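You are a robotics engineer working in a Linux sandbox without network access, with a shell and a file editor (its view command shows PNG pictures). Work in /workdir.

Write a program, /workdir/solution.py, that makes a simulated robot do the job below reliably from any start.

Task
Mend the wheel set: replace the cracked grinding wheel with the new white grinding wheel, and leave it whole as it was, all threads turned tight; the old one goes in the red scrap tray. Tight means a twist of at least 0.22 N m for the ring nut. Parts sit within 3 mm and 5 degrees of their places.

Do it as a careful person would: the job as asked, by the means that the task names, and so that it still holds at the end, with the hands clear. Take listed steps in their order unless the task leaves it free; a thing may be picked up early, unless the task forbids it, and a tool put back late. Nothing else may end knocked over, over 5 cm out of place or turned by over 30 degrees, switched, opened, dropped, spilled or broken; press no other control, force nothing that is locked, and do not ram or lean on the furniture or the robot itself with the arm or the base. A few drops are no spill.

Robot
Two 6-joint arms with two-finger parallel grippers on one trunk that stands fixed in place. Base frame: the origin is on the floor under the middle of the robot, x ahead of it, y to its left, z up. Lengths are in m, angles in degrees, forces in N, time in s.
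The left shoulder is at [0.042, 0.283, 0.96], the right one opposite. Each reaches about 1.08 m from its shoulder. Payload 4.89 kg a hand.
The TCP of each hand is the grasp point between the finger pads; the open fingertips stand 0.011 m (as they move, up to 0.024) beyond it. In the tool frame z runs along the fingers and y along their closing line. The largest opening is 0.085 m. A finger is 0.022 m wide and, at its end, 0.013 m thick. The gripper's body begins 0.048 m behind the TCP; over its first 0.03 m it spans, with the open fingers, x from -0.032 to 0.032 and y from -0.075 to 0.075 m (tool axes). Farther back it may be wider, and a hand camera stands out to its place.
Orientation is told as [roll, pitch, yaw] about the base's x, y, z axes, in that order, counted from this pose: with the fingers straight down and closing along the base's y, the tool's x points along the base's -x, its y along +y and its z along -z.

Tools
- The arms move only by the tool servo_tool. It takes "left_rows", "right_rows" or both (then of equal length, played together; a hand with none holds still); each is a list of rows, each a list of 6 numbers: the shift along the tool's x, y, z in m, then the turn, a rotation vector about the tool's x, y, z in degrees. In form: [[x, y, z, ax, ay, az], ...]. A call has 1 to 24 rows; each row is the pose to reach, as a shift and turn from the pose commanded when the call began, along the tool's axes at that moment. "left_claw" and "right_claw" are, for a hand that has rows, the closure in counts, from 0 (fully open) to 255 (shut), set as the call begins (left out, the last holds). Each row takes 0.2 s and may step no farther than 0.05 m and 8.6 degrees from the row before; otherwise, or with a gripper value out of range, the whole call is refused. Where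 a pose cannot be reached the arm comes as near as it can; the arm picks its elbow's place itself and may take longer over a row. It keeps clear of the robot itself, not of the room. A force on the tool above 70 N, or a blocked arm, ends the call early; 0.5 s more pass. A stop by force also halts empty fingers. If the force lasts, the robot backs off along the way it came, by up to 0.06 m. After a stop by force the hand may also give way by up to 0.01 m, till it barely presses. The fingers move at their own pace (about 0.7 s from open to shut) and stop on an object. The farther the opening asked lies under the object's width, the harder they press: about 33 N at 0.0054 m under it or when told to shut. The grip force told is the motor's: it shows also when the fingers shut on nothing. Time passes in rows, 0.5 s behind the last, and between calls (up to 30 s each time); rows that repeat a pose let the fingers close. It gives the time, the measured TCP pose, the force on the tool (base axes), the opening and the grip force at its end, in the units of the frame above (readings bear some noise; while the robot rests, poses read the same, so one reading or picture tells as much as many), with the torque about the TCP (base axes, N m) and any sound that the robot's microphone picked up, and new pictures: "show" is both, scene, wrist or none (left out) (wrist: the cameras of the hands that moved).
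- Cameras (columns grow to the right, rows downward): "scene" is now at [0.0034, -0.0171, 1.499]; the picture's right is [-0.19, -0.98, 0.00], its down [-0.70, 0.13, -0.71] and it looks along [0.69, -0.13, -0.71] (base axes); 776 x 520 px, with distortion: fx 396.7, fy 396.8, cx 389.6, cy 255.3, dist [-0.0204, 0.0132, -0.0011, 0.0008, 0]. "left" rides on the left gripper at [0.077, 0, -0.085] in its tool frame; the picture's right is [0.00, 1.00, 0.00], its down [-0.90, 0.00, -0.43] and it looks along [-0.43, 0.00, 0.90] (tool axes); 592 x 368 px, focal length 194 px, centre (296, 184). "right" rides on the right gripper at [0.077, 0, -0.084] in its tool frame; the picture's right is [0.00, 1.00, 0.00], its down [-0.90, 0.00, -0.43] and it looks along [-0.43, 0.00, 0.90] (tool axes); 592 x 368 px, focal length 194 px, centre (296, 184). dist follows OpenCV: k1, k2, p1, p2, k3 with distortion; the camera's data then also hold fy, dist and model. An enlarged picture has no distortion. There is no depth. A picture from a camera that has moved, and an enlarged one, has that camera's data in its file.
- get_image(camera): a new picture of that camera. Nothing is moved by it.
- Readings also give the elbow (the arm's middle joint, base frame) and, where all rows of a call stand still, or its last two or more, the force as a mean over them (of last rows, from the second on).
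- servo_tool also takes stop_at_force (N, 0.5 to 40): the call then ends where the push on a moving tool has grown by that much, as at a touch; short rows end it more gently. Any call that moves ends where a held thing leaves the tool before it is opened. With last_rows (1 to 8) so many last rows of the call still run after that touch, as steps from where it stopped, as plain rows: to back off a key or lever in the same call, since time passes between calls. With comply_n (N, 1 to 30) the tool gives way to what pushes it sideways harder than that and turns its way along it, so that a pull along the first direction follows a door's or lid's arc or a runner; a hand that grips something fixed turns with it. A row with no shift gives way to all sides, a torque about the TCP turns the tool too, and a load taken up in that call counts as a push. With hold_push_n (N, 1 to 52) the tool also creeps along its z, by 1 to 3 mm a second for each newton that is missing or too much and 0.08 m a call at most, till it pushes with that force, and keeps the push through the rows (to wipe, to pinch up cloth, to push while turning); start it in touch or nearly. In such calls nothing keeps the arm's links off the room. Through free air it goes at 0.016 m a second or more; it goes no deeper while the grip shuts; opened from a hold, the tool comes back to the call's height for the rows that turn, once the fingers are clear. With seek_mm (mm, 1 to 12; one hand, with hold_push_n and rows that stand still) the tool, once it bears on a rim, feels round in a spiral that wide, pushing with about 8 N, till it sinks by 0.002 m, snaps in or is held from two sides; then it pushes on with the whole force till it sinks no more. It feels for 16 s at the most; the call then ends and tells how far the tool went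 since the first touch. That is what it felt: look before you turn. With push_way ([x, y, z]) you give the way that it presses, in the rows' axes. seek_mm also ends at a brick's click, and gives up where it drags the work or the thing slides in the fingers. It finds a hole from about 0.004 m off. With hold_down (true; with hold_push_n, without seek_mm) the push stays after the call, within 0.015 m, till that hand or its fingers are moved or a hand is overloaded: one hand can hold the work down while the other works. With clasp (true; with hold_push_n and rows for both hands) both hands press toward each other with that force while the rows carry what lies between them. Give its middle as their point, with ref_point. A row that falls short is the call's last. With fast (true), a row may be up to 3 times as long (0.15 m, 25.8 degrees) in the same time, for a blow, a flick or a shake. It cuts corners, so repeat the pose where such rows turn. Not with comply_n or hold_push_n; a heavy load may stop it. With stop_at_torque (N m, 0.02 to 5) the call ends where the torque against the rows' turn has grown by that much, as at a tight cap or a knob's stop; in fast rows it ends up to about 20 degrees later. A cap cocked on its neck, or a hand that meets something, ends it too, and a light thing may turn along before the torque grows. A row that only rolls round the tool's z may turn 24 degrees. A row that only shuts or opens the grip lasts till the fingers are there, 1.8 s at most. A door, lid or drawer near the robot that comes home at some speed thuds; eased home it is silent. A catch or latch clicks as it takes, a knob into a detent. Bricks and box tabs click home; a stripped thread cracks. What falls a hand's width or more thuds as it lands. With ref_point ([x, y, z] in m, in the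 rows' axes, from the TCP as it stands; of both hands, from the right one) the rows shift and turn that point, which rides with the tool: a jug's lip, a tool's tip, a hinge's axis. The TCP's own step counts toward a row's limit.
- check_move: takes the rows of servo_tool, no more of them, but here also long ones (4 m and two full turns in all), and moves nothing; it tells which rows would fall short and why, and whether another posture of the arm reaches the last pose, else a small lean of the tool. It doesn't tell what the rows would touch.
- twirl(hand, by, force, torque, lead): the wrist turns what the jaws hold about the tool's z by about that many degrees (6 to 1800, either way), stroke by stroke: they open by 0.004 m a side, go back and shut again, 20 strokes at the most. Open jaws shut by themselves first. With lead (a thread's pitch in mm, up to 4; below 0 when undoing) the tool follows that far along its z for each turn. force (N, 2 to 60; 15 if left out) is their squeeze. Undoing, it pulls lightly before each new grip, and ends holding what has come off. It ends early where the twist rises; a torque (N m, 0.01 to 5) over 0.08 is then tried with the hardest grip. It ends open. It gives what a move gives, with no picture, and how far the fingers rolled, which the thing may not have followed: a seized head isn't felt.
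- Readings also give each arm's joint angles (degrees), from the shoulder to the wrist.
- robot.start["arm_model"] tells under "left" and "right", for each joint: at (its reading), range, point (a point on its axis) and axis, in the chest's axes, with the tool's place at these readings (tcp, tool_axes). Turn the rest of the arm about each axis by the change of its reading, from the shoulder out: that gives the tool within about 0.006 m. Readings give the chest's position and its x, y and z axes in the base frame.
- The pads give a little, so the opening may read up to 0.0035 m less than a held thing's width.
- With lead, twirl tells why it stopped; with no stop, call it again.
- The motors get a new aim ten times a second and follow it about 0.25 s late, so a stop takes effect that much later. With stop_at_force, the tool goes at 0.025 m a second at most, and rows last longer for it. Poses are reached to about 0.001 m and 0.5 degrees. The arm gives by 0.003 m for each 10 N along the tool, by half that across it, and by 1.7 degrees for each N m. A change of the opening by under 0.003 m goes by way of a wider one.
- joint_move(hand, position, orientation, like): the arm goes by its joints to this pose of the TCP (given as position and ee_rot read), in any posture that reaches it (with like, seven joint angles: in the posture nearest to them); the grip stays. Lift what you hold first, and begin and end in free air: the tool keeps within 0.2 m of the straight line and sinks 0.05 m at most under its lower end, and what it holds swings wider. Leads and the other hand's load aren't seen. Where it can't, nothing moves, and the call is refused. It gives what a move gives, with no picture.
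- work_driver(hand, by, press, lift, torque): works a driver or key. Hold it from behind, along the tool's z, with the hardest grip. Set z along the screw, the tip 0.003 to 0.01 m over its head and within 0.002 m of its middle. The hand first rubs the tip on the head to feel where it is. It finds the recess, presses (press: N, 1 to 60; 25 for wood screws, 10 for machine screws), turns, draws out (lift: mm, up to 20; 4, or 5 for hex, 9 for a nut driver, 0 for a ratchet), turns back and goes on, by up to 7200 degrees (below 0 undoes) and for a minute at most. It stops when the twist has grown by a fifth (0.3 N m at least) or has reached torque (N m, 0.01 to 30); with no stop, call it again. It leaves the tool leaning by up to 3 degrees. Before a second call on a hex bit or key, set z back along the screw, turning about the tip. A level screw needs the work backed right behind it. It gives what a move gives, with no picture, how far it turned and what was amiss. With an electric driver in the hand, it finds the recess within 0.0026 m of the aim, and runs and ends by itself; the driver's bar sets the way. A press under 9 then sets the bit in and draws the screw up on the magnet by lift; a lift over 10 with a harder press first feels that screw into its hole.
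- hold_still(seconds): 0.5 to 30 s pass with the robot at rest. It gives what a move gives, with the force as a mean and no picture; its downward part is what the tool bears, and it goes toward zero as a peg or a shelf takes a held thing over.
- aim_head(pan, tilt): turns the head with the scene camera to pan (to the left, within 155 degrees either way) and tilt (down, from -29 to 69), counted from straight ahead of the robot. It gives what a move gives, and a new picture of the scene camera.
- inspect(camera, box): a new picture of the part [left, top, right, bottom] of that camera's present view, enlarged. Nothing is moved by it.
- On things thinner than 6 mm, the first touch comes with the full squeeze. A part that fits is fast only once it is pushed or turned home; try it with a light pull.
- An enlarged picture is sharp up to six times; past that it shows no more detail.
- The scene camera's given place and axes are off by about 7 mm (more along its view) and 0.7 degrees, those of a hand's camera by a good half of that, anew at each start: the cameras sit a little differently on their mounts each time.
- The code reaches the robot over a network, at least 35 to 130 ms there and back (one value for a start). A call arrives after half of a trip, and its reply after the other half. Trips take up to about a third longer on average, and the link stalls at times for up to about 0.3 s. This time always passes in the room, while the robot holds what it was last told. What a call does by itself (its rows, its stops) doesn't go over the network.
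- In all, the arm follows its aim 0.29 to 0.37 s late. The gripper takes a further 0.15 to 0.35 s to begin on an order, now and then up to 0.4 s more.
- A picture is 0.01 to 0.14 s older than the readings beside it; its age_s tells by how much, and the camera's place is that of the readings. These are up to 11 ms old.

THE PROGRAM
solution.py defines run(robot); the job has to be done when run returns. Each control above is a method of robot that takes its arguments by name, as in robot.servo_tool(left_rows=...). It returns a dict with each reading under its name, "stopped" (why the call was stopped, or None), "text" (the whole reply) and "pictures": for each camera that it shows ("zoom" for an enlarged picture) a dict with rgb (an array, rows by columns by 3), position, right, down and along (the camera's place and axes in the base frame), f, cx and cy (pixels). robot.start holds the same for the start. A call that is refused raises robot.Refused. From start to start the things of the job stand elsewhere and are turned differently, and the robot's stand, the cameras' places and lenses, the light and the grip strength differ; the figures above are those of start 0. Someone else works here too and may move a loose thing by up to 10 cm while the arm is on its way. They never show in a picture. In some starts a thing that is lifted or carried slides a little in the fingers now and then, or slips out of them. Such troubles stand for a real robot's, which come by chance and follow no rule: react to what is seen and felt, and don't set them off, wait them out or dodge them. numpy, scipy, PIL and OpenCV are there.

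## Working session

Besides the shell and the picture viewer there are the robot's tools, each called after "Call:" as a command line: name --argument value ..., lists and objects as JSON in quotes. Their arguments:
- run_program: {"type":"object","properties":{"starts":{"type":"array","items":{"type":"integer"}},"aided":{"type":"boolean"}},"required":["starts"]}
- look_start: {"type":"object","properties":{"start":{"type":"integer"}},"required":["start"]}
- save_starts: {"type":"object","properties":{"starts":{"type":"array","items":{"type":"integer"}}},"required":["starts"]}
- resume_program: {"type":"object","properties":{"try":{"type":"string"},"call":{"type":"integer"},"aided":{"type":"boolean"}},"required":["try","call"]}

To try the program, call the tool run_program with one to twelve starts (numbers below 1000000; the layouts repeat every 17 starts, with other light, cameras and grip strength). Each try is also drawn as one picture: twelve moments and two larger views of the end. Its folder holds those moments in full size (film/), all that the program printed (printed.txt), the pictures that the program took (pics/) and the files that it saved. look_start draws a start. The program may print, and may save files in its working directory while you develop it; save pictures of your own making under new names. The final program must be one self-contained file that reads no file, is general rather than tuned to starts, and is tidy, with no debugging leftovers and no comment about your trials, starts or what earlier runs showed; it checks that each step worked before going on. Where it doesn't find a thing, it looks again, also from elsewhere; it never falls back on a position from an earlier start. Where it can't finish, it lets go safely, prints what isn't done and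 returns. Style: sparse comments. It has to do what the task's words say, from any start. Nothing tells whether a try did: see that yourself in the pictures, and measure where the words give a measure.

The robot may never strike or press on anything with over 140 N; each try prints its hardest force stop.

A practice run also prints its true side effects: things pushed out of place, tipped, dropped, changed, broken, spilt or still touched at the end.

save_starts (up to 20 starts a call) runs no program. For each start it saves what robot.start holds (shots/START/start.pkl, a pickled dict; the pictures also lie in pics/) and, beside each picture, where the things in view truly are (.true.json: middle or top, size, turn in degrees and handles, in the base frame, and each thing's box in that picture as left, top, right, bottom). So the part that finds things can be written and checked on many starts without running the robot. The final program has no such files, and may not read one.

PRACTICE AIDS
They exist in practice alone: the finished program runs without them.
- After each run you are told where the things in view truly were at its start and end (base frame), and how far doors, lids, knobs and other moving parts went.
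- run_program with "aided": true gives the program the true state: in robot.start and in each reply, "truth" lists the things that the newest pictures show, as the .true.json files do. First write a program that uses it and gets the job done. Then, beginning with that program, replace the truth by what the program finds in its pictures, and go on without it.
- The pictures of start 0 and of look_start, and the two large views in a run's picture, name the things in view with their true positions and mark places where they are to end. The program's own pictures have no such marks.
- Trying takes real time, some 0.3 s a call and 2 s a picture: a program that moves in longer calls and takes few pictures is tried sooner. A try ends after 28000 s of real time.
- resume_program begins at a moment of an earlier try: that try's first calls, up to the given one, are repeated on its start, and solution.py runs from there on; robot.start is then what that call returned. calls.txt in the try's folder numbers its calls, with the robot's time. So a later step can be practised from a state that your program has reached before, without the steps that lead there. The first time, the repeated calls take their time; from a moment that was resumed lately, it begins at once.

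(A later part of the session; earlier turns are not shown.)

View /tmp/ends.png

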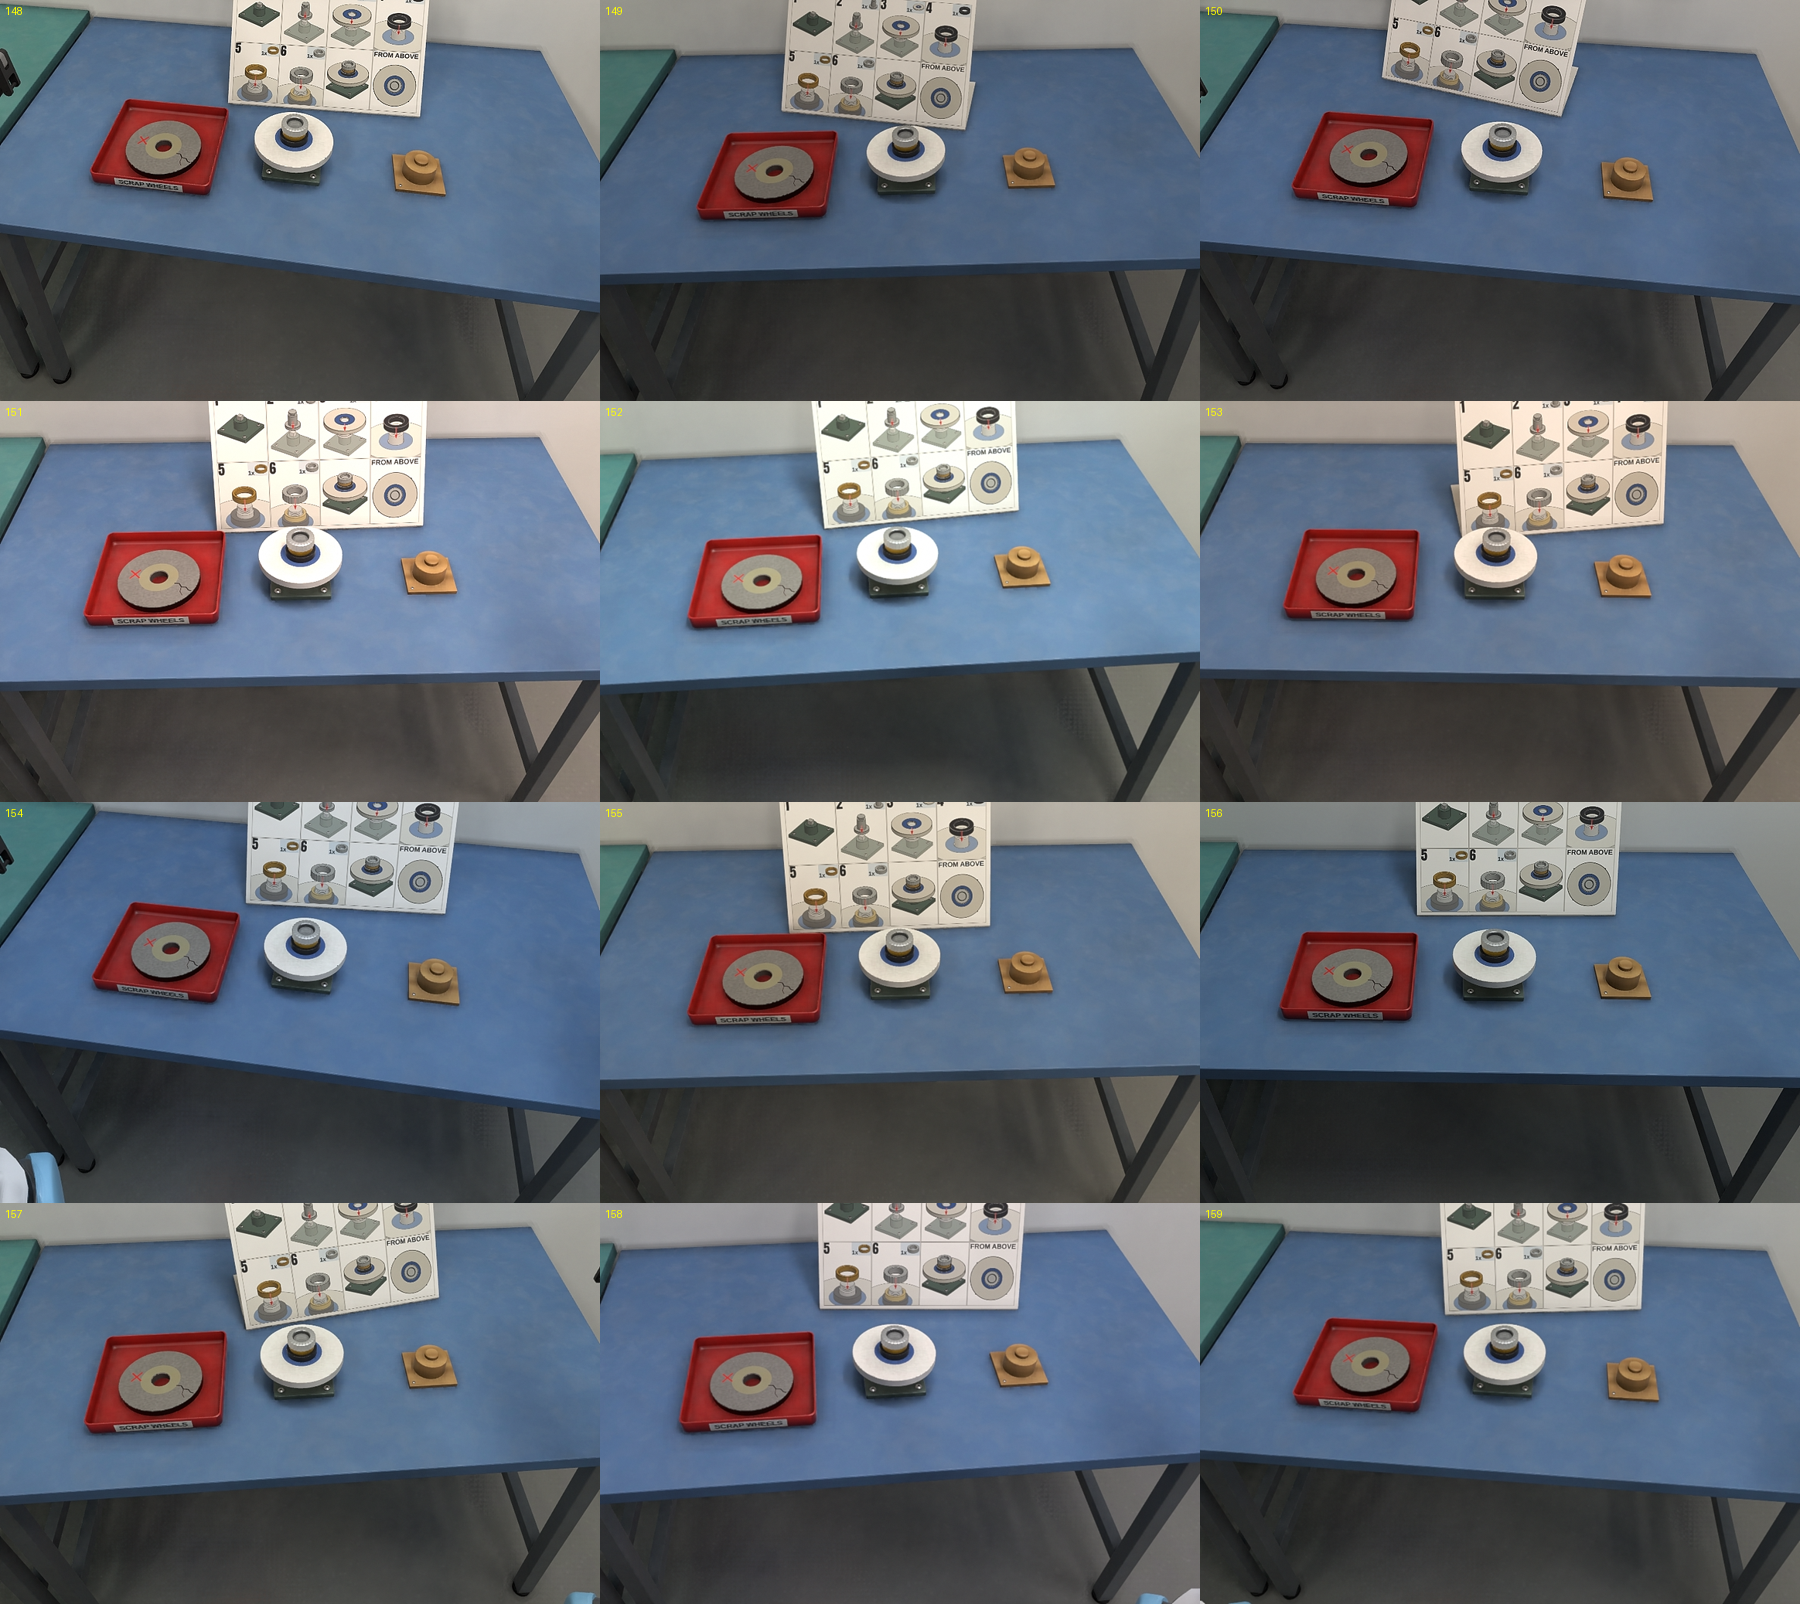

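View /workdir/runs/041_start155/film.png

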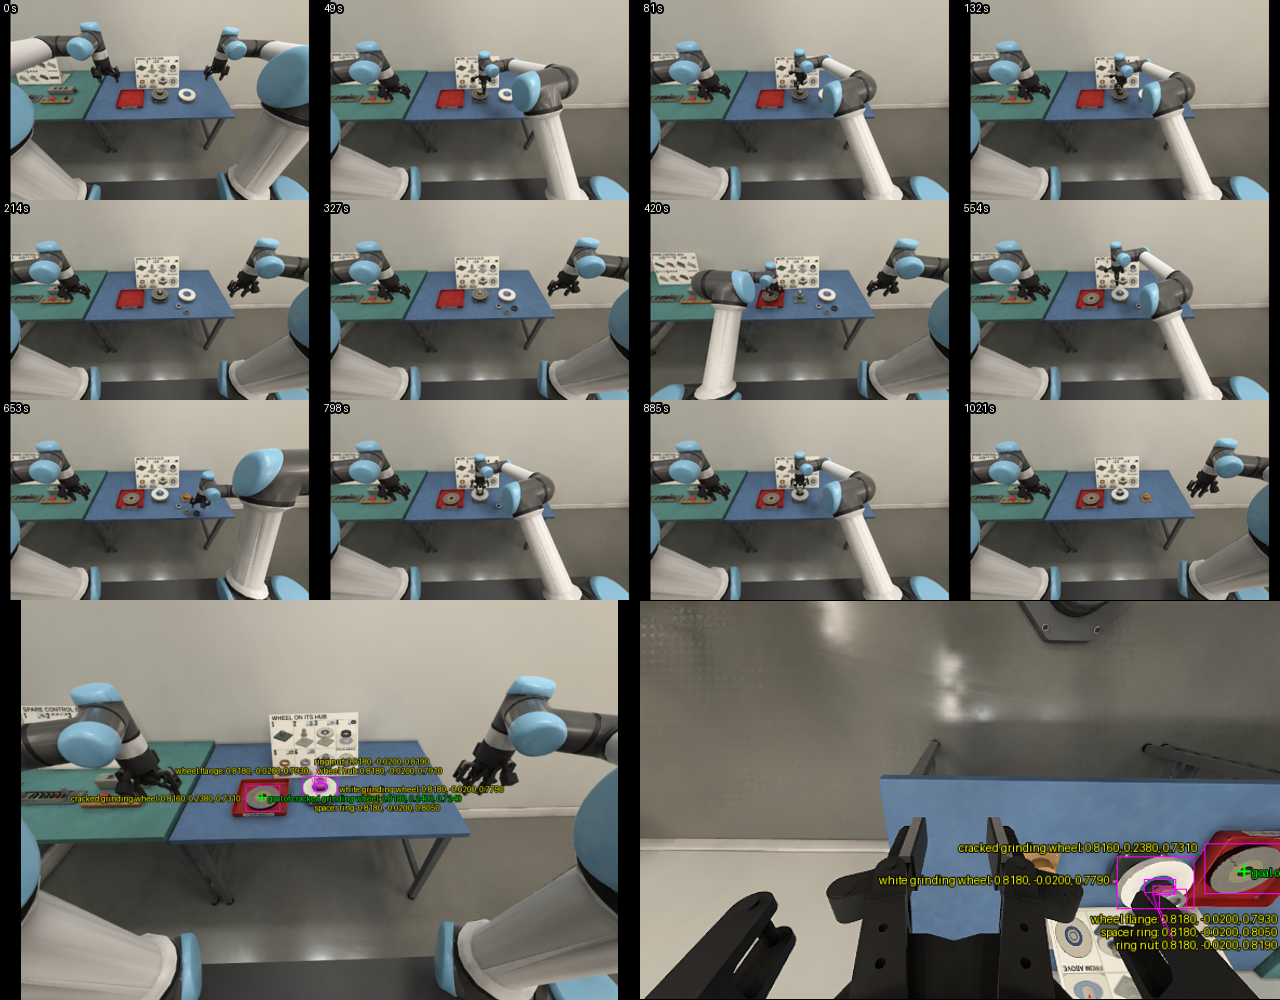

